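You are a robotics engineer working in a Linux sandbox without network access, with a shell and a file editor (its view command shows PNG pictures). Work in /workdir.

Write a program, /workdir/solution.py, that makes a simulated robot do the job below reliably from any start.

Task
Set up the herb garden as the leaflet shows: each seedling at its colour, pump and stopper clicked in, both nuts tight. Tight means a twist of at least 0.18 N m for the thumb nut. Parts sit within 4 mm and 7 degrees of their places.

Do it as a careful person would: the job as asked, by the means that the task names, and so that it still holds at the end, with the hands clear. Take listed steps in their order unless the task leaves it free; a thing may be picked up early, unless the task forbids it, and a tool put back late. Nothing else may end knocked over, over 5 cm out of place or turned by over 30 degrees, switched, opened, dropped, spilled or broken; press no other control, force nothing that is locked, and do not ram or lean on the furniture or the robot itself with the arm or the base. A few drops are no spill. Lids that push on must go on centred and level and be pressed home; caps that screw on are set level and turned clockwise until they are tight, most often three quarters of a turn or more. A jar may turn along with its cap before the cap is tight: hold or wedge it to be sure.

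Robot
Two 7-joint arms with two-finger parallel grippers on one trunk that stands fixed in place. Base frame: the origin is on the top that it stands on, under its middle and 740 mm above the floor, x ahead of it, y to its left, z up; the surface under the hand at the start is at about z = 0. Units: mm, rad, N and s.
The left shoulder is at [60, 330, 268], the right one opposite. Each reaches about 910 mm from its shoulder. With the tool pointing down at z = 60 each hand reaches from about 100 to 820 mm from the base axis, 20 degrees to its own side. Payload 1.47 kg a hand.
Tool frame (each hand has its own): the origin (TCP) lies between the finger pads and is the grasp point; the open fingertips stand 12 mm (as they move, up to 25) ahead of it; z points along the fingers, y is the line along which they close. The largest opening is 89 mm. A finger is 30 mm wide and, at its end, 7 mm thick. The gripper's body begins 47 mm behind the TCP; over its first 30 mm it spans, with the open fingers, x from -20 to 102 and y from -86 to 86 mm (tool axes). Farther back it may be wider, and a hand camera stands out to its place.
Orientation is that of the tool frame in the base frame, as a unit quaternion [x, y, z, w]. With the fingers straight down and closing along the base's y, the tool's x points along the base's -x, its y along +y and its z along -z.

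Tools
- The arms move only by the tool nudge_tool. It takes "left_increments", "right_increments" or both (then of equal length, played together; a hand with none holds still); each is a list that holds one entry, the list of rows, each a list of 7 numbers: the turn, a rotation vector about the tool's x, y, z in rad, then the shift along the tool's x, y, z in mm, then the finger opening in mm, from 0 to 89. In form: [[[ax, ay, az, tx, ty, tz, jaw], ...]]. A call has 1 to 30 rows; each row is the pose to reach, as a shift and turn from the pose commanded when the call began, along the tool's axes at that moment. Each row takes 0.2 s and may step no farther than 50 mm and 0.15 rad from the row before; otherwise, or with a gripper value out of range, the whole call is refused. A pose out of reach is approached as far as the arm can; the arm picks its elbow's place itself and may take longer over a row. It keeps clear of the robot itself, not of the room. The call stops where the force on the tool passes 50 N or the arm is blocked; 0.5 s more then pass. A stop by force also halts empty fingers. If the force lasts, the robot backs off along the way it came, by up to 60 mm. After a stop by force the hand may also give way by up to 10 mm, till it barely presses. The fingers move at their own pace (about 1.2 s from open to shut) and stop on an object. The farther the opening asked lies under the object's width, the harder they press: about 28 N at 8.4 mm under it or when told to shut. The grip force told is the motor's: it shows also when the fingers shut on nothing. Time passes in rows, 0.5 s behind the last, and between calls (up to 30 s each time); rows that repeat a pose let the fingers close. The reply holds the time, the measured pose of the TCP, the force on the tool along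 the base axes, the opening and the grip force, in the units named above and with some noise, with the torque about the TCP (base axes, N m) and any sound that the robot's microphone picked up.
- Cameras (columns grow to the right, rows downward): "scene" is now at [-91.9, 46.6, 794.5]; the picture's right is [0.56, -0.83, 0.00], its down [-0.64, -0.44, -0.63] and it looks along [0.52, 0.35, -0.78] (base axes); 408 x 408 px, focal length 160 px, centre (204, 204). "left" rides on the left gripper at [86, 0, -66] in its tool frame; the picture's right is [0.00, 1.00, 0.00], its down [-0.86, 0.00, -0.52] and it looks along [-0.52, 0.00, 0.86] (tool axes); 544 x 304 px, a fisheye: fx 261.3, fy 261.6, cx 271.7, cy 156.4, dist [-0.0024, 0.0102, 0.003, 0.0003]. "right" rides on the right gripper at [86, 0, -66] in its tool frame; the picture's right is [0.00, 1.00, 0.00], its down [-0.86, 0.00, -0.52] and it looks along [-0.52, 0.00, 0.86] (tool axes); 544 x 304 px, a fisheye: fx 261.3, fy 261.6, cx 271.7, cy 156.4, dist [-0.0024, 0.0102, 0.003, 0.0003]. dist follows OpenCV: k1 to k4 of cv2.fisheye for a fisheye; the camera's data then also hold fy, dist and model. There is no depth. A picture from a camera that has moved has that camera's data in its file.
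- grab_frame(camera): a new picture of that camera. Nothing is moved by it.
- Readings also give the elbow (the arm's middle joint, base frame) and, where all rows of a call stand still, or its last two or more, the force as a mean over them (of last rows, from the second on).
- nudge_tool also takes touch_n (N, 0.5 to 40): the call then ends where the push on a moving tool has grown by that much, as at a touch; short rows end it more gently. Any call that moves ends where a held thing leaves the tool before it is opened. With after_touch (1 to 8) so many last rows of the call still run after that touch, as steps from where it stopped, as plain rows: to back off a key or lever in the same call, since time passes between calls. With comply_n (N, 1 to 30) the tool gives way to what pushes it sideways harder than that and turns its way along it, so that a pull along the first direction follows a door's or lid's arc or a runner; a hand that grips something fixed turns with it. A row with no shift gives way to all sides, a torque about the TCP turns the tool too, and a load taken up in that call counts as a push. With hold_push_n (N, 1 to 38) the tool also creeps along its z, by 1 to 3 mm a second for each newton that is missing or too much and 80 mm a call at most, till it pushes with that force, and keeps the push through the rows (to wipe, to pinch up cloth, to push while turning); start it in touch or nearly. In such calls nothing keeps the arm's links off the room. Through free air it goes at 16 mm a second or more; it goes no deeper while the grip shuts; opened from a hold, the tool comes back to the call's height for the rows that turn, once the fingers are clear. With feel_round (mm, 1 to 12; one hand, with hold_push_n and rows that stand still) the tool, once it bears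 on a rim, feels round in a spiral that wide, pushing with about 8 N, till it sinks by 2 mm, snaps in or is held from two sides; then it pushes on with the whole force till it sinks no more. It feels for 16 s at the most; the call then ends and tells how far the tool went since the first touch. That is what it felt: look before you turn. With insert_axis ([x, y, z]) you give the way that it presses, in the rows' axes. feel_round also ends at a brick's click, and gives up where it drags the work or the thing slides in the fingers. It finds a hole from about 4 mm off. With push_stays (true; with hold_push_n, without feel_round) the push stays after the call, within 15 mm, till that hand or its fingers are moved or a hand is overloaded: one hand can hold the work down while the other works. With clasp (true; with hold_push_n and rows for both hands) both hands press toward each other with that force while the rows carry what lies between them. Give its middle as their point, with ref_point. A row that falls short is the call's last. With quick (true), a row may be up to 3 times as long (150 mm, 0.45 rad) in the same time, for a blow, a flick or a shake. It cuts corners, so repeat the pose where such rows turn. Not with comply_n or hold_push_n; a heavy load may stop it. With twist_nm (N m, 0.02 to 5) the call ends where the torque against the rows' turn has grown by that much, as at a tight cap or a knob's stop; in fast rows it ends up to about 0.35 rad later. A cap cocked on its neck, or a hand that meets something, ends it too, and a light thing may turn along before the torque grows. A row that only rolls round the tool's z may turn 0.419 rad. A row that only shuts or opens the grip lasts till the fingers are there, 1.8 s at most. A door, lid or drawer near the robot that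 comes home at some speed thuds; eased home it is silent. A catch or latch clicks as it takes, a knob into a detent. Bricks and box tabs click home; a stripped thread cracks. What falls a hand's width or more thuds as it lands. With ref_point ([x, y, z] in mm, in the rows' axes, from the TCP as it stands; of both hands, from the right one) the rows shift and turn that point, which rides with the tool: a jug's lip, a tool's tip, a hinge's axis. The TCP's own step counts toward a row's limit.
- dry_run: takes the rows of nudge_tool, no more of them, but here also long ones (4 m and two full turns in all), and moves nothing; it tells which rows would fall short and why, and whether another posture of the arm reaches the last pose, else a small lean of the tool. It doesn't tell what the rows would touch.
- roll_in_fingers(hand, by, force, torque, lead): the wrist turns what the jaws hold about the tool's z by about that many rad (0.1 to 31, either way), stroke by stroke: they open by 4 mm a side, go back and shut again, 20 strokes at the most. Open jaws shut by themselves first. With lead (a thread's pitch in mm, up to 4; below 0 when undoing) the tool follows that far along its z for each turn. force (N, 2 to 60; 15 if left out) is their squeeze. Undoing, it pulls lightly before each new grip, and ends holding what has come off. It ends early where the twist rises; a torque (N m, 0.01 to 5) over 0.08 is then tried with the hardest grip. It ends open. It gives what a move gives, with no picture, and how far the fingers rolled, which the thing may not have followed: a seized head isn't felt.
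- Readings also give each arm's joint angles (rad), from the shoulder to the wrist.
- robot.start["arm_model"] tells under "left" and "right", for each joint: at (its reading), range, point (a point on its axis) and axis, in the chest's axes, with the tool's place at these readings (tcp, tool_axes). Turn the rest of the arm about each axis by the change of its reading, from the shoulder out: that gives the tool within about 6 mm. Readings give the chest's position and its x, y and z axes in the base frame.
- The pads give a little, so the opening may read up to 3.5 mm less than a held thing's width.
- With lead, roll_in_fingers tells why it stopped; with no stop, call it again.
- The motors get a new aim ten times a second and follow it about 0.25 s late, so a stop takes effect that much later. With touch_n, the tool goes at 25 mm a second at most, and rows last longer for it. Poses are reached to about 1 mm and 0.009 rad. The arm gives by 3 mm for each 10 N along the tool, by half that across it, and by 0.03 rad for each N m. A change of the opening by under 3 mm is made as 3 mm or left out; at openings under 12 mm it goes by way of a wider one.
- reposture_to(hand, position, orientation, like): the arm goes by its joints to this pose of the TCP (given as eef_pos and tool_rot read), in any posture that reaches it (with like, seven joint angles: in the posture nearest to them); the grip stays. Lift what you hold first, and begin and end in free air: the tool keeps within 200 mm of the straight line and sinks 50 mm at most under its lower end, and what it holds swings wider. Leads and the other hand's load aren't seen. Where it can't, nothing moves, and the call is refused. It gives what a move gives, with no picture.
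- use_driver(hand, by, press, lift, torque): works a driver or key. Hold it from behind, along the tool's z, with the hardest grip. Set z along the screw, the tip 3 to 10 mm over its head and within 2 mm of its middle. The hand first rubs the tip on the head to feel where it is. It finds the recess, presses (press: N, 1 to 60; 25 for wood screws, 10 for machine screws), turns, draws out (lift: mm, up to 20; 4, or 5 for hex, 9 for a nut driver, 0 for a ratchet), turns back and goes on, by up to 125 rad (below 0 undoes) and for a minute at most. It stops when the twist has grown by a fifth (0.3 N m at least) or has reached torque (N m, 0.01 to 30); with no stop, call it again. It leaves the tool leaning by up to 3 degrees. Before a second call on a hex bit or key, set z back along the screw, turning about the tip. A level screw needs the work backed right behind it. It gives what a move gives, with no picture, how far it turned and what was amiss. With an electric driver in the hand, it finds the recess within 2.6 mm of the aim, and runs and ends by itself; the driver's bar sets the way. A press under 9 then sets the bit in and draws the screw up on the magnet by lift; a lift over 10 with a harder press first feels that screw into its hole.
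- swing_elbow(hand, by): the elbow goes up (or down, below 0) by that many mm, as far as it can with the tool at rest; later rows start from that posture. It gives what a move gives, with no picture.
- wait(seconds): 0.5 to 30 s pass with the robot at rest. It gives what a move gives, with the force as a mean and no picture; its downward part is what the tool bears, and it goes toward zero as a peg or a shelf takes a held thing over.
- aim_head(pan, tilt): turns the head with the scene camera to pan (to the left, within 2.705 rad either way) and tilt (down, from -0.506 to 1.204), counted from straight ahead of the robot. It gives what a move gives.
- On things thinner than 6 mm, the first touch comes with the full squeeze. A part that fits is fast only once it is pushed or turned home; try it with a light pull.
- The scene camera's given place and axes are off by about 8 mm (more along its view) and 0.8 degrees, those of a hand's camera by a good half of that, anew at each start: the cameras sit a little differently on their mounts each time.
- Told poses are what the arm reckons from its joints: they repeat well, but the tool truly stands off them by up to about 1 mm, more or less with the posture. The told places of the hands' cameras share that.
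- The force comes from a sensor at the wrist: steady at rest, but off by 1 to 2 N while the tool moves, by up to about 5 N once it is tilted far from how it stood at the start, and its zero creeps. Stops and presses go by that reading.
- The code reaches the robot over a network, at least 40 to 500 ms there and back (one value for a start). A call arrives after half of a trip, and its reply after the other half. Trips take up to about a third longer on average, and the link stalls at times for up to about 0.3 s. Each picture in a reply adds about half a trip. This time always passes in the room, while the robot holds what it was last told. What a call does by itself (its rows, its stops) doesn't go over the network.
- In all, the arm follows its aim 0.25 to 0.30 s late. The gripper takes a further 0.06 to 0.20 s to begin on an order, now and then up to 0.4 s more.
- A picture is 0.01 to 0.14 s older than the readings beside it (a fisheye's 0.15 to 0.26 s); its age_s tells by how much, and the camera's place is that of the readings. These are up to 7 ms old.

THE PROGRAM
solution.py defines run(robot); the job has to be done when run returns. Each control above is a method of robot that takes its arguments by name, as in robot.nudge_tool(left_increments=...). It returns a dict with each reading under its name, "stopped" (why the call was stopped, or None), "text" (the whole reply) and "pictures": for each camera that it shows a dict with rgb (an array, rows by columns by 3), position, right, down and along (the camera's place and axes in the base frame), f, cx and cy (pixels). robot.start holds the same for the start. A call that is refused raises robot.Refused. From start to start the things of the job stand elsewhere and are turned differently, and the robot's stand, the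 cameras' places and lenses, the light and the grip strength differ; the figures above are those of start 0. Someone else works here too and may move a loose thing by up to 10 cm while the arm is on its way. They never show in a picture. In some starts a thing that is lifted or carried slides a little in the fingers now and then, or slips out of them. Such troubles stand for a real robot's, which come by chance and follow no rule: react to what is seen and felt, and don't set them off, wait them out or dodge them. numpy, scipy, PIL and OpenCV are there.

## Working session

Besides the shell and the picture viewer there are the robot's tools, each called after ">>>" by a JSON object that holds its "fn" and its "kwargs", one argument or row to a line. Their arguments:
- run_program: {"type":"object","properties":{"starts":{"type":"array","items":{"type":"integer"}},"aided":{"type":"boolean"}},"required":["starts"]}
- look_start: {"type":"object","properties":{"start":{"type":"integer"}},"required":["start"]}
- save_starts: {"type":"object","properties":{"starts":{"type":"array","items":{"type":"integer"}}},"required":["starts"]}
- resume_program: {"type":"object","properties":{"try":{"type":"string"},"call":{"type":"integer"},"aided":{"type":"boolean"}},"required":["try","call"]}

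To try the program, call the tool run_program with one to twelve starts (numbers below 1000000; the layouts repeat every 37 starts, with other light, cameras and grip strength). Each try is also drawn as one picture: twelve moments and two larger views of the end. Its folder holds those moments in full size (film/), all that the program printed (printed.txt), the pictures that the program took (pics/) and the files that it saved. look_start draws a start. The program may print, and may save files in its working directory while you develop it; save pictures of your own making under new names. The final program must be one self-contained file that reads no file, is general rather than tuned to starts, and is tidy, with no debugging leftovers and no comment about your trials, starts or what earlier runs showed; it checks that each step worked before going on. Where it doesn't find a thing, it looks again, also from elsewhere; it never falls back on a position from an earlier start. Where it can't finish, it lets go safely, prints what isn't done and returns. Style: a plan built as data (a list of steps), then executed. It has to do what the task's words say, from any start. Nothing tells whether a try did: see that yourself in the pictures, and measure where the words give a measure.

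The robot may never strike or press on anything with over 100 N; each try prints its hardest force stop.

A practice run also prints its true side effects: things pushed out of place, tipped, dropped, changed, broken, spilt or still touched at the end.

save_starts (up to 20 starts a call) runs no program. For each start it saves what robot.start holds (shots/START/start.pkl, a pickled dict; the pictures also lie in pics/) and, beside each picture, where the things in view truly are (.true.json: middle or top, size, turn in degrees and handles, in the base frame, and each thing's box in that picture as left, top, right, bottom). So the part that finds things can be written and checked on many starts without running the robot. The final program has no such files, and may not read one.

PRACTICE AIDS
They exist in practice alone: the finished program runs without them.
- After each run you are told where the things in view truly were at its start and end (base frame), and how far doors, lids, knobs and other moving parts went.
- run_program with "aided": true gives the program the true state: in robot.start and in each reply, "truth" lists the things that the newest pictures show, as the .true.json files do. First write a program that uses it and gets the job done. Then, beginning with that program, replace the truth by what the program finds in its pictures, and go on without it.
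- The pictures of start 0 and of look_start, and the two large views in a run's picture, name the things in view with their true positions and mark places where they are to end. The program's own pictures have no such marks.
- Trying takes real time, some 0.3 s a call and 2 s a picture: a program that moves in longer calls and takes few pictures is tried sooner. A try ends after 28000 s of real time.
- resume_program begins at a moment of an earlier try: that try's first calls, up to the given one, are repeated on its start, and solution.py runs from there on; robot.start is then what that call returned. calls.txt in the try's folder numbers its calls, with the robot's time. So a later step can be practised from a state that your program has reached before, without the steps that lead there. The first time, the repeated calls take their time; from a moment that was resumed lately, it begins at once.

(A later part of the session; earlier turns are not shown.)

```bash
cd /workdir && cat src/j_steps.py
```

```text
# ---------------------------------------------------------------- the steps of the leaflet

PRESS_LIMIT, TIGHT = 45.0, 0.25
PECKS = ((0, 0), (2, 0), (-2, 0), (0, 1.5), (0, -1.5), (4, 0), (-4, 0), (2, 1.5), (-2, -1.5), (2, -1.5), (-2, 1.5))
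ATTEMPTS = 8


def set_in(hand, tool, depth):
    """Lowers the load into a loose seat, feeling for the opening where it catches."""
    for radius in (4, 4, 7, 0):
        above = hand.lower(tool, depth + 5)
        if above < 3 + depth / 6:
            return
        if radius:
            hand.feel(8, radius)
            tool = raised(hand.pose, tool[2, 3] - hand.pose[2, 3])
    raise Trouble(f"the {hand.load.name} does not go in")


def peck_in(hand, tool, depth):
    """Tries a long load's foot at places round its opening in turn, as feeling round would only tilt it."""
    across = tool[:3, 1]
    for forth, aside in PECKS:
        aim = shift(*forth * np.cross(across, UP) + aside * across) @ tool
        if hand.lower(aim, depth + 4) < depth - 8:
            return set_in(hand, aim, depth)
        hand.rise(5)
    raise Trouble(f"the {hand.load.name} does not go in")


def drop_in(hand, tool, depth):
    """Holds the load well inside its opening, from where it settles by itself."""
    if hand.move(raised(tool, depth + 5), step=5, touch_n=5) or hand.move(tool, step=4, touch_n=4):
        note("touched", hand, tool)
        if hand.pose[2, 3] > tool[2, 3] + 6:
            raise Trouble(f"the {hand.load.name} does not go in")


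def click_in(hand, tool, depth):
    """Presses the load home, harder and harder, till it clicks."""
    hand.link.sounds = ""
    if hand.lower(tool, depth + 5) > depth - 2.5:
        hand.feel(8, 4)
    for _ in range(16):
        if hand.link.sounds or hand.force[2] > PRESS_LIMIT or hand.pose[2, 3] < tool[2, 3] - 7:
            break
        push = np.clip((PRESS_LIMIT + 2 - hand.force[2]) / 2, 1, 3.5)
        reply = hand.nudge([shift(*0.15 * hand.force[:2], -push) @ hand.pose] * 3)
        note("press", hand, tool, extra(reply))
    hand.ease()
    note("eased", hand, tool)
    if not hand.link.sounds:
        raise Trouble(f"the {hand.load.name} does not click in")


def tighten(worker, nut):
    """Runs a nut down its stud till it is tight."""
    goal = Goal(nut.pose, headroom(nut.kind), upright=True)
    grasp = worker.approach(best_grasp(worker.bench, [nut], goal, worker.bench.hands, stay=1), goal)
    hand = grasp.hand
    with hand.dipping():
        try:
            hand.descend(grasp.tool)
            for _ in range(4):
                reply = hand.link.call("roll_in_fingers", hand=hand.side, by=15, force=20, torque=TIGHT, lead=1.0)
                note("rolled", hand, grasp.tool, extra(reply), hand.joints)
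                if reply["stopped"]:
                    break
            hand.grip(nut.kind.width - 10)
            note("regrip", hand, grasp.tool)
            reply = hand.nudge([hand.pose @ spin(z=0.01 * k) for k in range(1, 25)], twist_nm=0.22)
            note("twisted", hand, grasp.tool, extra(reply), hand.joints)
            reply = hand.nudge([hand.pose] * 3)
            note("twisted", hand, grasp.tool, extra(reply), hand.joints)
        finally:
            hand.grip(nut.kind.width + RELEASE_GAP)
    nut.pose[2, 3] = nut.base.pose[2, 3] + LAMP_THICK


@dataclass
class Step:
    """One part, its seat on a base, how it gets there and from how far above the seat it is guided in.

    looks are the heights for pictures on the way; a part that hides its base has it measured beforehand instead.
    drop is the height at which it is let go of, and mark is a model of what shows the seat itself.
    """
    part: str
    base: str
    seat: np.ndarray
    fit: Callable
    depth: float
    looks: tuple
    hides: bool = False
    drop: float = 0.0
    mark: list = None
    finish: Callable = None


PLAN = [
    Step("pump", "tank", shift(RING_X, 0, TANK_FLOOR), click_in, 8, (85, 22)),
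    Step("deck", "tank", shift(z=LEDGE), set_in, 10, (60,), hides=True),
    Step("stopper", "deck", shift(STOPPER_X, 0, DECK_THICK - FLANGE), click_in, 9, (60, 25)),
    *(Step("basket", "deck", shift(*hole, DECK_THICK - BASKET_RIM), drop_in, 30, (70, 45), drop=10.5) for hole in HOLES.values()),
    *(Step(herb, "deck", shift(*hole, DECK_THICK - BASKET_RIM + BASKET_FLOOR), set_in, 25, (95, 62)) for herb, hole in HOLES.items()),
    *(Step("post", "tank", shift(end * SOCKET_X, 0, SOCKET_FLOOR), peck_in, 54, (90, 66)) for end in ENDS),
    Step("lamp", "tank", shift(z=SOCKET_FLOOR + POST_SHOULDER), set_in, 28, (60,), hides=True),
    *(Step("nut", "lamp", shift(end * SOCKET_X, 0, LAMP_THICK), set_in, 8, (70, 45), drop=4, mark=STUD, finish=tighten) for end in ENDS),
]


class Fitting:
    """One step of the plan under way. An attempt goes on from wherever the one before was cut short."""

    def __init__(self, worker, step):
        self.worker, self.bench, self.step = worker, worker.bench, step
        self.base = self.bench.named(step.base)[0]
        self.part, self.misses = None, 0

    @property
    def goal(self):
        return Goal(raised(self.base.pose @ self.step.seat, self.step.drop), self.step.looks[0], self.step.finish is tighten)

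    def attempt(self):
        if self.part is None:
            hand = self.holder()
            turn = self.worker.aim(hand, self.goal)
            if turn is None:
                self.misses = 2
                raise Trouble(f"the {self.step.part} cannot reach its place as it is held")
            self.place(hand, turn)
        if self.step.finish:
            self.step.finish(self.worker, self.part)
        self.inspect()

    def holder(self):
        """The hand with the part in it. A part that has missed its seat twice is put down and taken anew."""
        for hand in self.bench.hands:
            if hand.load and self.misses < 2:
                return hand
            if hand.load:
                self.worker.stand(hand)
        loose = [thing for thing in self.bench.named(self.step.part) if thing.base is None]
        if self.step.hides:
            self.preview(loose)
        self.misses = 0
        return self.worker.fetch(loose, self.goal)

    def preview(self, loose):
        grasp = best_grasp(self.bench, loose, self.goal, self.bench.hands)
        hand = grasp.hand if grasp else min(self.bench.hands, key=lambda hand: norm(self.base.middle - hand.arm.base))
        if views := self.bench.views_of(hand, self.base, (260, 260)):
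            fit = measure(self.base, views, 6, self.bench.scenery(self.base.middle, self.base))
            note("locate", self.base, fit)
            if fit.quality < SEEN:
                raise Missing(self.base)
            self.bench.relocate(self.base, fit.pose)

    def place(self, hand, turn):
        step, worker, part = self.step, self.worker, hand.load
        for height in step.looks:
            worker.hover(hand, self.goal.pose @ turn @ inverse(hand.load_pose), height)
            view = hand.look()
            worker.check_load(hand, view)
            if not step.hides:
                worker.locate(self.base, view, 8 if height == step.looks[0] else 3)
        seat = self.goal.pose
        if step.mark:
            fit = fit_model(step.mark, raised(seat, -step.drop), [view], np.array([2.0, 2, 0, 0, 0, 0]), (5, 3, 2, 2))
            note("locate", Thing("stud", raised(seat, -step.drop)), fit)
            seat = raised(fit.pose, step.drop) if fit.quality > SEEN else seat
        tool = seat @ turn @ inverse(hand.load_pose)
        worker.hover(hand, tool, step.looks[-1])
        with hand.dipping():
            self.misses += 1
            step.fit(hand, tool, step.depth)
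            worker.release(hand)
        self.hand, self.part = hand, part
        part.base, part.pose = self.base, seat @ turn if step.mark else self.base.pose @ step.seat @ turn

    def inspect(self):
        """Makes sure by a picture that the part sits in its seat."""
        part, hand = self.part, self.hand
        hand.rise(40)
        view = hand.look()
        with contextlib.suppress(Missing):
            self.worker.locate(self.base, view, 6)
        fit = measure(part, [view], 3, self.bench.scenery(part.middle, part))
        note("locate", part, fit)
        if fit.quality > SEEN:
            part.pose = fit.pose

    def recover(self, trouble):
        """Finds what has slipped out of the fingers or is not where it was."""
        for hand in self.bench.hands:
            if hand.load and not hand.holds(hand.load.kind):
                part, hand.load = hand.load, None
                part.pose = standing(origin(hand.pose) * (1, 1, 0))
                self.bench.seek(part)
        if isinstance(trouble, Missing):
            self.bench.doubts.append(trouble.thing.middle)
            self.bench.seek(trouble.thing)


def carry_out(worker, step):
    fitting, trouble = Fitting(worker, step), None
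    for _ in range(ATTEMPTS):
        try:
            if trouble:
                fitting.recover(trouble)
            return fitting.attempt()
        except Trouble as error:
            trouble = error
            note("TROUBLE", trouble)
            print(f"{step.part}: {trouble}")
    raise GiveUp(str(trouble))
```

```bash
cd /workdir && cat src/e_arms.py src/f_rig.py
```

```text
# ---------------------------------------------------------------- arms and free room

def clearance(balls, solids, enough=40.0):
    """For each set of balls (sets x balls x 4): its least distance from the solids."""
    least = np.full(len(balls), enough)
    reach = balls[..., 3:] + enough
    lows, highs = balls[..., :3] - reach, balls[..., :3] + reach
    low, high = lows.min((0, 1)), highs.max((0, 1))
    for solid in solids:
        bottom, top = solid.corners.min(0), solid.corners.max(0)
        if np.all(bottom < high) and np.all(top > low):
            sets, members = np.nonzero(np.all((lows < top) & (highs > bottom), -1))
            near = balls[sets, members]
            np.minimum.at(least, sets, solid.distance(near[:, :3]) - near[:, 3])
    return least


def balls_at(poses, balls):
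    points = balls[:, :3] @ poses[:, :3, :3].transpose(0, 2, 1) + poses[:, None, :3, 3]
    return np.concatenate([points, np.broadcast_to(balls[:, 3:], points.shape[:2] + (1,))], -1)


def ball_solids(balls):
    return [cone(radius, (z - radius, z + radius), at=(x, y)) for x, y, z, radius in balls]


class Arm:
    """The kinematics of one arm, from the robot's own description of it."""

    def __init__(self, start, side):
        model = start["arm_model"][side]
        chest = pose_of(start["chest position"], Rotation.from_matrix(np.transpose(start["chest axes"])).as_matrix())
        self.axes, self.points = unit(np.array(model["axis"]) @ chest[:3, :3].T), carry(chest, model["point"])
        self.low, self.high = np.transpose(model["range"])
        upright = self.frames(-np.array([model["at"]]))[0]
        self.axes = np.einsum("jab,jb->ja", upright[:, :3, :3], self.axes)
        self.points = np.einsum("jab,jb->ja", upright[:, :3, :3], self.points) + upright[:, :3, 3]
        self.tool = upright[6] @ chest @ pose_of(model["tcp"], Rotation.from_matrix(np.transpose(model["tool_axes"])).as_matrix())
        self.base, self.sense = self.points[0] * (1, 1, 0), np.sign(self.axes[0, 2])

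    def frames(self, joints):
        """How each link has moved, for a list of postures."""
        frames, moved = [], np.eye(4)
        for axis, point, angles in zip(self.axes, self.points, joints.T):
            link = np.tile(np.eye(4), (len(joints), 1, 1))
            link[:, :3, :3] = Rotation.from_rotvec(angles[:, None] * axis).as_matrix()
            link[:, :3, 3] = point - link[:, :3, :3] @ point
            moved = moved @ link
            frames.append(moved)
        return np.stack(frames, 1)

    def poses(self, joints):
        return self.frames(joints)[:, 6] @ self.tool

    def pivots(self, frames):
        return np.einsum("njab,jb->nja", frames[..., :3, :3], self.points) + frames[..., :3, 3]

    def balls(self, joints):
        """The shape of the upper arm and forearm in each posture."""
        pivots = self.pivots(self.frames(joints))
        shares = np.array([0.0, 0.25, 0.5, 0.75, 1.0])[:, None]
        centres = [pivots[:, None, a] * (1 - shares) + pivots[:, None, b] * shares for a, b in ((1, 3), (3, 5))]
        radii = np.broadcast_to(np.array([85.0, 85, 70, 70, 75, 75, 65, 58, 58, 65])[:, None], (len(joints), 10, 1))
        return np.concatenate([np.concatenate(centres, 1), radii], -1)

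    def links(self, joints):
        """The same shape in one posture, as solids."""
        return ball_solids(self.balls(joints[None])[0])

    def bearing(self, points):
        return np.arctan2(points[..., 1] - self.base[1], points[..., 0] - self.base[0])

    def postures(self, poses, near=None, margin=0.12):
        """Joint angles for tool poses and whether they are within reach.

        The upper arm is left untwisted, or twisted as in the posture near.
        """
        poses, free = np.asarray(poses), [0, 1, 3, 4, 5, 6]
        joints = np.tile([0, 0, 0, 2.0, 0, 1.2, 0] if near is None else near, (len(poses), 1))
        if near is None:
            bearing = self.bearing(poses[:, :3, 3] - 240 * poses[:, :3, 2])
            joints[:, 0] = self.sense * bearing
            joints[:, 6] = self.sense * (bearing - np.arctan2(poses[:, 1, 1], poses[:, 0, 1]) - np.pi / 2)
        missed = np.arange(len(poses))
        for _ in range(25):
            frames = self.frames(joints[missed])
            now, wanted = frames[:, 6] @ self.tool, poses[missed]
            turn = Rotation.from_matrix(wanted[:, :3, :3] @ now[:, :3, :3].transpose(0, 2, 1)).as_rotvec()
            miss = np.hstack([(wanted - now)[:, :3, 3] / 300, turn])
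            axes = np.einsum("njab,jb->nja", frames[..., :3, :3], self.axes)
            slopes = np.concatenate([np.cross(axes, now[:, None, :3, 3] - self.pivots(frames)) / 300, axes], 2)[:, free]
            step = np.linalg.solve(slopes @ slopes.transpose(0, 2, 1) + 1e-4 * np.eye(6), slopes @ miss[..., None])[..., 0]
            joints[np.ix_(missed, free)] += step / np.maximum(1, 2 * np.abs(step).max(1))[:, None]
            missed = missed[norm(miss) > 1e-3]
            if not len(missed):
                break
        if near is None:
            joints[:, 6] = wrap(joints[:, 6])
        reached = np.all((joints > self.low + margin) & (joints < self.high - margin), 1)
        reached[missed] = False
        return joints, reached

    def column(self, swivel=None):
        """The arm's foot and shoulder as solids; with its first joint's angle, the shoulder's bulge too."""
        solids = [cone(70, (0, 22), at=self.base[:2]), cone(58, (0, 170), at=self.base[:2]),
                  cone(74, (170, 345), at=self.base[:2])]
        return solids if swivel is None else solids + [cone(120, (165, 400), at=self.base[:2])]


HEAD_POLE = [cone(52, (0, 62)), block((-34, 40), around(56), (0, 900), pose=spin(y=-0.26))]
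TABLE_TOP = block(around(6000), around(6000), (-100, -3))
# ---------------------------------------------------------------- the robot

CALL_LIMIT = 1500
ROW_STEP, ROW_TURN, SWING = 48.0, 0.14, 1.0
CLUTTER = 70.0
CRUISE_HEIGHTS = (0, 110, 160, 210, 260, 310, 360, 410, 460, 510, 560)


class Trouble(Exception):
    """Something did not go as planned; the step may be tried again."""


class NoWay(Trouble):
    """A hand cannot get to where it was sent."""


class GiveUp(Exception):
    """Going on would be of no use."""


class Link:
    """The robot's controls and its latest readings."""

    def __init__(self, robot):
        self.robot, self.readings, self.calls, self.sounds = robot, dict(robot.start), 0, ""

    def call(self, control, **arguments):
        self.calls += 1
        if self.calls > CALL_LIMIT:
            raise GiveUp("too many attempts were needed")
        try:
            reply = getattr(self.robot, control)(**arguments)
        except self.robot.Refused as refusal:
            raise NoWay(f"{control} was refused: {refusal}") from refusal
        self.readings.update(reply)
        self.sounds += reply.get("heard", "")
        return reply


class Hand:
    """One arm with its gripper and camera."""

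    def __init__(self, link, side):
        self.link, self.side, self.arm = link, side, Arm(link.readings, side)
        self.opening, self.mount = 89.0, np.zeros(6)
        self.gains = white_balance(link.readings["pictures"][side])
        self.load, self.load_pose, self.setbacks = None, None, []

    def reading(self, name):
        return np.array(self.link.readings[f"{self.side}_{name}"], float)

    @property
    def pose(self):
        return pose_of(self.reading("eef_pos"), Rotation.from_quat(self.reading("tool_rot")).as_matrix())

    @property
    def joints(self):
        return self.reading("joint angles")

    @property
    def width(self):
        return float(self.reading("gripper_width"))

    @property
    def force(self):
        return self.reading("contact_force")

    def view(self, picture):
        self.gains = white_balance(picture, self.gains)
        view = View(picture, self.pose, self.width, self.mount, self.gains)
        if self.load:
            view.screens.append((self.load.kind.model, self.pose @ self.load_pose))
        return view

    def look(self):
        return self.view(self.link.call("grab_frame", camera=self.side)["pictures"][self.side])

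    def nudge(self, poses, **options):
        start = self.pose
        rows = [[*turn_between(start, pose), *carry(inverse(start), origin(pose)), self.opening] for pose in poses]
        return self.link.call("nudge_tool", **{f"{self.side}_increments": [np.round(rows, 5).tolist()]}, **options)

    def follow(self, path, step=ROW_STEP, **options):
        """Moves along a list of poses and comes to rest. Tells whether a touch stopped it first."""
        done = 0
        while done < len(path):
            poses = [self.pose]
            while done < len(path) and len(poses) < 20:
                poses += line_of(poses[-1], path[done], step, ROW_TURN)
                done += 1
            reply = self.nudge(poses[1:] + [poses[-1]] * 2 * (done == len(path)), **options)
            if reply["stopped"]:
                if "as much as was asked" in reply["stopped"]:
                    return True
                raise Trouble(reply["stopped"])
            if f"{self.side} hand out of reach" in reply["text"] and norm(origin(self.pose) - origin(poses[-1])) > 3:
                raise NoWay(f"the {self.side} hand fell short of {origin(poses[-1]).round()}")
        return False

    def move(self, pose, step=ROW_STEP, **options):
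        return self.follow(line_of(self.pose, pose, step, ROW_TURN), step, **options)

    def descend(self, pose):
        """Goes down to a pose, ready to stop at anything in the way."""
        if self.move(pose, step=5, touch_n=6) and self.pose[2, 3] > pose[2, 3] + 2:
            self.setbacks.append(pose)
            raise Trouble(f"the {self.side} hand met something at {origin(self.pose).round()}")

    def settle(self, pose):
        """Makes good what the arm fell short of a pose."""
        for _ in range(2):
            if norm(origin(self.pose) - origin(pose)) > 0.4 or norm(turn_between(self.pose, pose)) > 0.004:
                self.move(pose, step=5, touch_n=6)

    def lower(self, pose, start):
        """Lowers the load, slowly from a height above a tool pose on, till it bears. Returns how far above the pose that is."""
        if self.pose[2, 3] < pose[2, 3] + start - 2 or not self.move(raised(pose, start), step=5, touch_n=5):
            self.settle(raised(pose, min(start, self.pose[2, 3] - pose[2, 3])))
            self.move(raised(pose, -6), step=1.5, touch_n=4)
        note("lowered", self, pose)
        return self.pose[2, 3] - pose[2, 3]

    def feel(self, force, radius):
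        """Feels round for the opening under the load. Tells whether the load sank or is held from two sides."""
        down = (self.pose[:3, :3].T @ -UP).tolist()
        reply = self.nudge([self.pose] * 2, hold_push_n=force, feel_round=radius, insert_axis=down)
        note("felt", self, self.pose, extra(reply))
        return bool(reply["stopped"])

    def ease(self):
        """Comes up till the tool no longer presses."""
        for _ in range(5):
            if self.force[2] > 3:
                self.nudge([shift(*self.force * (0.1, 0.1, 0.4)) @ self.pose] * 3)

    def rise(self, height):
        """Goes straight up, slowly at first, as far as the arm reaches."""
        start = self.pose
        with contextlib.suppress(NoWay):
            self.follow([raised(start, part) for part in (2, 5, 9, 15, 25, 40, 60) if part < height] + [raised(start, height)], 25)

    @contextlib.contextmanager
    def dipping(self):
        """Whatever happens meanwhile, the hand comes back up to its present height."""
        height = self.pose[2, 3]
        try:
            yield
        finally:
            if self.pose[2, 3] < height - 2:
                self.rise(height - self.pose[2, 3])

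    def grip(self, opening):
        self.opening = float(np.clip(opening, 0, 89))
        self.nudge([self.pose])

    def holds(self, kind):
        return self.reading("grip_force") > 5 and max(kind.width - 4, self.opening + 0.8, 3) < self.width < kind.width + 3

    def solids(self, joints):
        """The room that this arm takes in a posture."""
        gripper = balls_at(self.arm.poses(joints[None]), rod((20, 0, -60), (0, 0, -200), 95, 3))[0]
        return self.arm.column(joints[0]) + self.arm.links(joints) + ball_solids(gripper)

    @staticmethod
    def shape(opening, load):
        return gripper_balls(round(opening)) if load is None else np.vstack([gripper_balls(round(opening)), load])

    def room(self, joints, things, body, opening, load=None):
        """For each posture, the distances that the arm keeps from the things and from the robot's body."""
        balls = balls_at(self.arm.poses(joints), self.shape(opening, load))
        links = self.arm.balls(joints)[:, 3:]
        return (np.minimum(clearance(balls, things), clearance(links, things) + 12),
                np.minimum(clearance(balls, body + self.arm.column()), clearance(links, body) + 12))

    def ladder(self, pose, near, things, body, opening, load):
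        """Poses straight above a pose and their postures, as far up as the hand can go."""
        poses = np.array([raised(pose, height) for height in np.arange(0, max(580 - pose[2, 3], 1), 23.0)])
        joints, reached = self.arm.postures(poses, near, margin=0.03)
        room = np.minimum(*self.room(joints, things, body, opening, load))
        fine = reached & (room > min(room[0], 3) - 1)
        count = 1 + np.argmin(np.append(fine[1:], False))
        return poses[:count], joints[:count]

    def route(self, goal, things, body, start=None):
        """The shortest clear way to a pose: poses straight up, postures across and poses straight down."""
        arm, opening = self.arm, self.width
        start = self.joints if start is None else start
        load = balls_at(self.load_pose[None], part_balls(self.load.kind))[0] if self.load else None
        rise, rise_joints = self.ladder(self.pose, start, things, body, opening, load)
        fall, fall_joints = self.ladder(goal, arm.postures([goal])[0][0], things, body, opening, load)
        ways = {}
        for height in CRUISE_HEIGHTS:
            up, down = (min(np.searchsorted(poses[:, 2, 3], height), len(poses) - 1) for poses in (rise, fall))
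            first, last = rise_joints[up], fall_joints[down]
            for radius in (0, 400, 300, 220, 160):
                stations = [first, last]
                if radius:
                    middle, reached = arm.postures([tool_down(arm.base + (radius, 0, height), np.pi)])
                    if not reached[0]:
                        continue
                    stations[1:1] = [np.r_[end[0] + end[2], middle[0, 1:6], end[6]] for end in (first, last)]
                joints = np.vstack([between(a, b, 0.06) for a, b in zip([first] + stations, stations)])
                run = np.cumsum(norm(np.diff(arm.poses(joints)[:, :3, 3], axis=0, prepend=[origin(rise[up])])))
                ways[run[-1] + 23 * (up + down) + (80 if radius else 0)] = up, down, stations, joints, run
        best, widest = None, -12.0
        for _, (up, down, stations, joints, run) in sorted(ways.items()):
            from_things, from_body = self.room(joints, things, body, opening, load)
            room = np.minimum(from_things, from_body + 4)
            wanted = np.minimum(22, np.minimum(max(room[0], 0) + run / 4, max(room[-1], 0) + (run[-1] - run) / 4))
            lowest = balls_at(arm.poses(joints), self.shape(opening, load))[..., 2].min()
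            spare = min(np.min(room - wanted), (lowest - CLUTTER) / 10)
            if spare > widest:
                best, widest = (rise[up], stations, fall[down]), spare
            if spare >= -0.5:
                break
        if best is None:
            raise NoWay(f"the {self.side} hand has no clear way to {origin(goal).round()}")
        return best

    def go(self, goal, things, body):
        top, stations, above = self.route(goal, things, body)
        if top[2, 3] > self.pose[2, 3] + 1:
            self.move(top)
        for first, last in zip(stations, stations[1:]):
            weights = np.array([1, 1, 1, 1, 1, 1, 0.3])
            for posture in np.linspace(first, last, int(np.ceil(np.abs((last - first) * weights).max() / SWING)) + 1)[1:]:
                self.reposture(above if np.allclose(posture, stations[-1]) else self.arm.poses(posture[None])[0], posture)
        self.move(goal)

    def reposture(self, pose, posture):
        reply = self.link.call("reposture_to", hand=self.side, position=origin(pose).tolist(),
                               orientation=Rotation.from_matrix(pose[:3, :3]).as_quat().tolist(), like=posture.tolist())
        if reply["stopped"]:
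            raise Trouble(reply["stopped"])


def between(first, last, step):
    return np.linspace(first, last, int(np.abs(last - first).max() / step) + 2)[1:]
```

```bash
cd /workdir && cat src/g_bench.py src/h_grasps.py
```

```text
# ---------------------------------------------------------------- the two hands at the table

PARKING = ((90, 400, 500), (115, 400, 500), (65, 400, 500), (90, 250, 560), (40, 250, 560), (0, 230, 560), (-35, 230, 560))
TALLEST = 270
MOUNT_PLAY = np.array([4, 4, 7, 0.008, 0.008, 0.008])


class Bench:
    """Moves the hands about the table and keeps track of what stands on it."""

    def __init__(self, robot):
        self.link = Link(robot)
        self.hands = [Hand(self.link, side) for side in ("left", "right")]
        self.things = [Thing(name) for name, kind in KINDS.items() for _ in range(kind.count)]
        pictures = robot.start["pictures"]
        scene = View(pictures["scene"], gains=white_balance(pictures["scene"]))
        self.wall = find_wall([scene] + [hand.view(pictures[hand.side]) for hand in self.hands])
        self.middle = carry(inverse(self.wall), scene.onto(scene.centre, 0.0))[1]
        self.area = (-840, -40), (self.middle - 720, self.middle + 800)
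        self.unexplored = [block(around(6000), around(6000), (0, TALLEST))]
        self.doubts, self.spots = [], np.zeros((0, 3))
        self.parking = {hand: self.parking_place(hand) for hand in self.hands}

    def named(self, name):
        return [thing for thing in self.things if thing.name == name]

    def other(self, hand):
        return self.hands[hand is self.hands[0]]

    def resting(self, *without):
        carried = [hand.load for hand in self.hands]
        return [thing for thing in self.things if thing.pose is not None and thing not in (*without, *carried)]

    def solids(self, *without):
        return [TABLE_TOP, block((-25, 500), around(6000), (0, 2000), pose=self.wall), *self.unexplored,
                *(piece.placed(thing.pose) for thing in self.resting(*without) for piece in thing.kind.hull)]

    def scenery(self, point, *without):
        """The things that may stand before or behind a point in a close picture."""
        return [(thing.kind.model, thing.pose) for thing in self.resting(*without)
                if norm(thing.middle[:2] - point[:2]) < thing.kind.reach + 200]

    def relocate(self, thing, pose):
        """Notes that a thing has moved, and with it all that is fitted together with it."""
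        motion = pose @ np.linalg.inv(thing.pose)
        for member in self.things:
            if member.root is thing.root:
                member.pose = motion @ member.pose

    def free_spots(self, thing, towards):
        """Upright poses for a thing on the bare table, well apart and the handiest first."""
        kind = thing.kind
        spots = self.spots[self.spots[:, 2] > min(kind.reach + 30, 110)] * (1, 1, 0)
        detour = norm(spots - thing.middle) + 0.5 * norm(spots - towards) + 2 * np.maximum(norm(spots) - 500, 0)
        yaws = headings(kind, np.eye(4), np.pi / 4)
        balls, solids, chosen = part_balls(kind), self.solids(thing)[1:], []
        for spot in spots[np.argsort(detour)]:
            if len(chosen) < 30 and all(norm(spot - other) > 60 for other in chosen):
                poses = np.array([standing(spot, yaw) for yaw in yaws])
                clear = poses[clearance(balls_at(poses, balls), solids + HEAD_POLE) > 30]
                chosen += [spot] * bool(len(clear))
                yield from clear

    def body(self, hand, parked=True):
        """The rest of the robot, as it stands or as it will once the other hand is parked."""
        other = self.other(hand)
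        return HEAD_POLE + other.solids(other.arm.postures([self.parking[other]])[0][0] if parked else other.joints)

    def parking_place(self, hand):
        """A pose beside the table's middle that the hand can swing to without nearing the wall."""
        arm, outward = hand.arm, np.sign(hand.arm.base[1])
        for bearing, radius, height in PARKING:
            bearing *= outward * DEG
            sweep = np.linspace(arm.bearing(origin(hand.pose)), bearing, 12)
            way = arm.base + np.c_[np.cos(sweep), np.sin(sweep), 0 * sweep] * np.r_[[200] * 11, radius][:, None]
            if carry(inverse(self.wall), way)[:, 0].max() < -170:
                break
        return tool_down(way[-1] + height * UP, bearing + np.pi)

    def park(self, hand):
        if norm(origin(hand.pose) - origin(self.parking[hand])) > 10:
            hand.go(self.parking[hand], self.solids(), self.body(hand, parked=False))

    def travel(self, hand, goal):
        """Brings a hand to a pose by a clear way, with the other hand parked."""
        self.park(self.other(hand))
        hand.go(goal, self.solids(), self.body(hand))

    def sight(self, camera, points, solids=()):
        """How well a hand's camera in a pose would show each of the points, from 0 to 1."""
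        local = carry(inverse(camera), points)
        distance = norm(local)
        across, down = (unit(local[:, :2]) * np.arccos(local[:, 2:] / distance[:, None])).T
        seen = (np.abs(across) < 0.9) & (np.abs(down) < 0.52) & ((down < 0.1) | (np.abs(across) < 0.25))
        if solids:
            seen[seen] = first_hits(solids, origin(camera), points[seen] - origin(camera))[0] > 1
        return seen * np.minimum(520 / distance, 1) ** 2

    def blinds(self, hand, joints):
        """What may stand between a hand's camera and the table."""
        upright = [piece.placed(thing.pose) for thing in self.resting() if thing.name in BY_THE_WALL for piece in thing.kind.hull]
        return upright + HEAD_POLE + self.other(hand).arm.column() + hand.arm.column() + hand.arm.links(joints)

    def vantages(self, hands, points, weights, aims, distance, used):
        """Hands and clear poses by how much they show of the weighted points, unlike the views used so far."""
        turns = np.array([tool_down((0, 0, 0), yaw * DEG, pitch * DEG) for pitch in (-31, -15, 0) for yaw in range(0, 360, 20)])
        offsets = -distance * (turns @ CAMERA)[:, :3, 2] - (turns @ CAMERA)[:, :3, 3]
        poses = np.array([shift(*(aim + offset)) @ turn for aim in aims for offset, turn in zip(offsets, turns)])
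        choices = []
        for hand in hands:
            near = poses[(norm(poses[:, :2, 3] - hand.arm.base[:2]) < 760) & (poses[:, 0, 3] > -150)]
            if not len(near):
                continue
            joints, reached = hand.arm.postures(near, margin=0.25)
            idle = bool(used) and used[-1].mount is not hand.mount
            for pose, posture in zip(near[reached], joints[reached]):
                novelty = min([2, *(norm(turn_between(view.tool, pose)) + norm(origin(view.tool) - origin(pose)) / 300 for view in used)])
                appeal = novelty / (1 + 0.15 * idle + 0.05 * np.abs(posture - hand.joints).max() + 0.1 * abs(posture[4]))
                choices.append((appeal * self.sight(pose @ CAMERA, points) @ weights, appeal, hand, pose, posture))
        solids, bodies, checked = self.solids(), {hand: self.body(hand) for hand in hands}, []
        for hope, appeal, hand, pose, posture in sorted(choices, key=lambda choice: -choice[0])[:300]:
            while checked and checked[-1][0] >= hope:
                yield checked.pop()[1:]
            if hope > 0 and min(hand.room(posture[None], solids, bodies[hand], 89))[0] > 30:
                gain = appeal * self.sight(pose @ CAMERA, points, self.blinds(hand, posture)) @ weights
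                checked = sorted([*checked, (gain, hand, pose)], key=lambda choice: choice[0])
        yield from (choice[1:] for choice in reversed(checked))

    def snapshot(self, hands, points, weights, aims, distance, views):
        """Adds a picture from the best vantage that a hand can get to, and returns that hand."""
        for hand, pose in itertools.islice(self.vantages(hands, points, weights, aims, distance, views), 8):
            with contextlib.suppress(NoWay):
                self.travel(hand, pose)
                views.append(hand.look())
                return hand
        return None

    def views_of(self, hand, thing, distances):
        """Pictures of a thing from different sides, as many as the hand can get."""
        points, views = carry(thing.pose, thing.kind.corners), []
        aims = [carry(thing.pose, (share * thing.kind.reach, 0, thing.kind.height)) for share in (0, -0.5, 0.5)]
        for distance in distances:
            self.snapshot([hand], points, np.ones(len(points)), aims, distance, views)
        return views

    def survey(self, focus=None):
        """Looks over the table, first round a focus if there is one, till the things without a pose are found."""
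        lost = [thing for thing in self.things if thing.pose is None]
        points, aims = (level_grid(self.wall, *self.area, cell).reshape(-1, 3) for cell in (50, 190))
        barred = HEAD_POLE + [solid for hand in self.hands for solid in hand.arm.column()]
        unseen, views, before = np.ones(len(points)), [], []
        if focus is not None:
            aims = np.vstack([aims, focus * (1, 1, 0)])

        def trust(point):
            aside = abs(carry(inverse(self.wall), point)[1] - self.middle - 100) if focus is None else 2 * norm(point - focus)
            return 0.4 ** sum(norm((point - doubt)[:2]) < 25 for doubt in self.doubts) / (1 + (aside / 700) ** 4)

        for radius, looks in zip((110, 200, 400, 1000, 2000), (6 if focus is None else 2, 3, 3, 4, 4)):
            wanted = 1 if focus is None else np.exp(-0.5 * (norm(points - focus) / radius) ** 2)
            for _ in range(looks):
                if hand := self.snapshot(self.hands, points, unseen * wanted, aims, 520 if focus is None else 420, views):
                    unseen *= 1 - 0.7 * self.sight(views[-1].pose, points, self.blinds(hand, hand.joints))
            for thing in lost:
                thing.pose = None
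            chart = Chart(views, self.wall, *self.area, 4.0)
            scores = search(chart, self.things, barred, trust)
            doubtful = [thing for thing, score in scores.items() if score < 0.6
                        and not any(name == thing.name and norm(thing.middle - place) < 25 for name, place in before)]
            if len(scores) == len(lost) and not doubtful:
                break
            before = [(thing.name, thing.middle) for thing in scores]
            points = np.vstack([points, *(carry(thing.pose, (0, 0, thing.kind.height)) for thing in doubtful)])
            unseen = np.append(unseen, [25 * (0.7 - scores[thing]) for thing in doubtful])
        if focus is None:
            self.unexplored, self.spots = [], chart.bare_spots()
        for thing in lost:
            if thing.pose is None:
                raise GiveUp(f"the {thing.name} was not found")
        return views

    def explore(self):
        """Finds everything, and the spots of bare table that are clear of the wooden rests under the parts."""
        views = self.survey()
        for hand in self.hands:
            views += self.calibrate(hand, views)
        for thing in self.things:
            if thing.name not in BY_THE_WALL:
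                thing.pose = measure(thing, views, 8, self.scenery(thing.middle, thing), turned=True).pose
            if thing.kind.support:
                footprint = thing.kind.hull[0].placed(standing(origin(thing.pose) * (1, 1, 0) - UP, heading(thing.pose)))
                self.spots[:, 2] = np.minimum(self.spots[:, 2], footprint.distance(self.spots * (1, 1, 0)) - 25)

    def seek(self, thing):
        """Finds a thing again that is not where it was taken to be."""
        focus = thing.middle * (1, 1, 0)
        if thing.base or thing.kind.reach > 40:
            hand = min(self.hands, key=lambda hand: norm(focus - hand.arm.base) + 400 * bool(hand.load))
            if views := self.views_of(hand, thing, (320, 280)):
                fit = measure(thing, views, 25, self.scenery(focus, thing))
                if fit.quality > 0.4:
                    return self.relocate(thing, fit.pose)
        if thing.base or any(rider.base is thing for rider in self.things):
            raise Trouble(f"the {thing.name} cannot be made out")
        thing.pose = None
        self.survey(focus)

    def calibrate(self, hand, far_views):
        """Finds how a hand's camera sits on its mount from several views of one thing, and returns those."""
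        for thing in [*self.named("tank"), *self.named("deck"), *self.named("lamp"), *self.named("basket")]:
            if norm(thing.middle - hand.arm.base) < 640:
                views = self.views_of(hand, thing, (300, 220, 220, 300))
                if len(views) >= 3:
                    own = views + [view for view in far_views if view.mount is hand.mount]
                    others = self.scenery(thing.middle, thing)
                    thing.pose = measure(thing, own, 10, others, turned=True).pose
                    fit = measure(thing, own, 8, others, MOUNT_PLAY)
                    if fit.quality > 0.4:
                        thing.pose = fit.pose
                        return views
                    hand.mount[:] = 0
        return []
# ---------------------------------------------------------------- choosing grasps

PITCHES = np.arange(-60, 61, 10) * DEG
PAD_BACK, FINGER_HALF = 11.0, 15.0
APPROACH_GAP, RELEASE_GAP = 16.0, 9.0


@functools.cache
def grips(kind):
    """The tool's poses in a part's frame in which it can hold the part, and how awkward each is."""
    poses, costs = [], []
    for (rank, hold), slide, pitch, yaw in itertools.product(enumerate(kind.holds), kind.slides, PITCHES,
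                                                             (0, np.pi) if kind.sides == 1 else (0,)):
        pads = (slide, kind.across, hold + PAD_BACK * np.cos(pitch) + FINGER_HALF * abs(np.sin(pitch)))
        poses.append(tool_down(pads, yaw, pitch) @ shift(z=PAD_BACK - finger_tips(kind.width)))
        costs.append(0.3 * rank + abs(slide) / 25 + (pitch / 0.5) ** 2 + abs(pitch))
    poses, costs = np.array(poses), np.array(costs)
    fits = clearance(balls_at(poses, gripper_balls(round(kind.width + APPROACH_GAP))), kind.hull) > 1
    return poses[fits], costs[fits]


def strain(bench, hand, poses, opening, rise, without):
    """How awkward tool poses are for a hand that comes down from rise above them; infinite if impossible."""
    arm, flat = hand.arm, poses.reshape(-1, 4, 4)
    costs = 4 * np.abs(flat[:, 2, 1])
    left = np.flatnonzero((norm(flat[:, :2, 3] - arm.base[:2]) < 880) & (flat[:, 2, 2] < -0.4) & (costs < 2))
    for setback in hand.setbacks:
        costs += 3 * np.exp(-np.sum(((flat - setback)[:, :3] / (0.9, 0.9, 0.9, 70)) ** 2, (1, 2)))
    solids, body = bench.solids(*without), bench.body(hand)
    for height in (0, rise):
        if len(left):
            joints, reached = arm.postures(shift(z=height) @ flat[left])
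            left, joints = left[reached], joints[reached]
        if len(left):
            from_things, from_body = hand.room(joints, solids, body, opening)
            slack = np.minimum(joints - arm.low, arm.high - joints).min(1)
            costs[left] += (2 * np.maximum(1 - from_things / 10, 0) ** 2 + 3 * np.maximum(1 - from_body / 35, 0) ** 2
                            + 2 * np.maximum(1 - slack / 0.45, 0) ** 2 + 0.3 * np.abs(joints[:, 4])
                            + 3 * np.maximum(0.7 - np.abs(joints[:, [3, 5]]), 0).sum(1))
            left = left[(from_things > 0.5) & (from_body > 3)]
    result = np.full(len(flat), np.inf)
    result[left] = costs[left]
    return result.reshape(poses.shape[:-2])


def headroom(kind):
    """How far above its grip a hand has a part clear of its fingers and in sight."""
    return kind.height - min(kind.holds) + 32


@dataclass
class Goal:
    """Where a part is to be let go of, coming down from rise above; with upright, by a tool that is not pitched."""
    pose: np.ndarray
    rise: float
    upright: bool = False


@dataclass
class Grasp:
    """A hand, a thing, the turn that stands for the thing's pose and the tool's pose in that turned frame."""
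    cost: float
    hand: Hand
    thing: Thing
    turn: np.ndarray
    grip: np.ndarray

    @property
    def tool(self):
        return self.thing.pose @ self.turn @ self.grip


def leaving(bench, hand, thing, pose, held):
    """The cost of picking a thing up from a pose, for each of its turns and each of the grips held."""
    kind = thing.kind
    return strain(bench, hand, pose @ kind.turns[:, None] @ held, kind.width + APPROACH_GAP, headroom(kind), [thing])


def arriving(bench, hand, thing, goal, held):
    """The same for setting it down at a goal."""
    kind = thing.kind
    costs = strain(bench, hand, goal.pose @ kind.turns[:, None] @ held, kind.width + RELEASE_GAP, goal.rise, [thing])
    return costs + np.where(goal.upright & (held[:, 2, 2] > -0.99), np.inf, 0)


def best_grasp(bench, things, goal, hands, stay=0.0):
    """The least awkward way to take one of the things to a goal, if any. stay weighs a turn of the tool."""
    kind, found = things[0].kind, []
    for hand in hands:
        held, costs = grips(kind)
        costs = costs + arriving(bench, hand, things[0], goal, held).min(0)
        held, costs = held[np.isfinite(costs)], costs[np.isfinite(costs)]
        for thing in things if len(held) else ():
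            likeness = np.einsum("tgab,ab->tg", (thing.pose @ kind.turns[:, None] @ held)[..., :3, :3], hand.pose[:3, :3])
            total = costs + leaving(bench, hand, thing, thing.pose, held) + stay * np.sqrt(np.abs(3 - likeness))
            turn, grip = np.unravel_index(np.argmin(total), total.shape)
            found.append(Grasp(total[turn, grip], hand, thing, kind.turns[turn], held[grip]))
    return min((grasp for grasp in found if np.isfinite(grasp.cost)), key=lambda grasp: grasp.cost, default=None)


def staging(bench, things, goal):
    """For things that no one grasp takes to a goal: one of them and where to stand it for a second grasp."""
    kind = things[0].kind
    held, costs = grips(kind)
    last = {hand: costs + arriving(bench, hand, things[0], goal, held).min(0) for hand in bench.hands}
    found = []
    for thing in things:
        first = {hand: costs + leaving(bench, hand, thing, thing.pose, held).min(0) for hand in bench.hands}
        for spot in bench.free_spots(thing, origin(goal.pose)):
            cost = 0
            for ends in (first, last):
                usable = {hand: np.isfinite(ends[hand]) for hand in ends}
                cost += min(np.min(ends[hand][usable[hand]] + leaving(bench, hand, thing, spot, held[usable[hand]]), initial=np.inf)
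                            for hand in ends)
            if np.isfinite(cost):
                found.append((cost + norm(origin(spot) - thing.middle) / 300, thing, Goal(spot, headroom(kind))))
            if len(found) >= 6 * (1 + things.index(thing)):
                break
    if not found:
        raise Trouble(f"no hand can take the {things[0].name} to its place")
    return min(found, key=lambda choice: choice[0])[1:]
```

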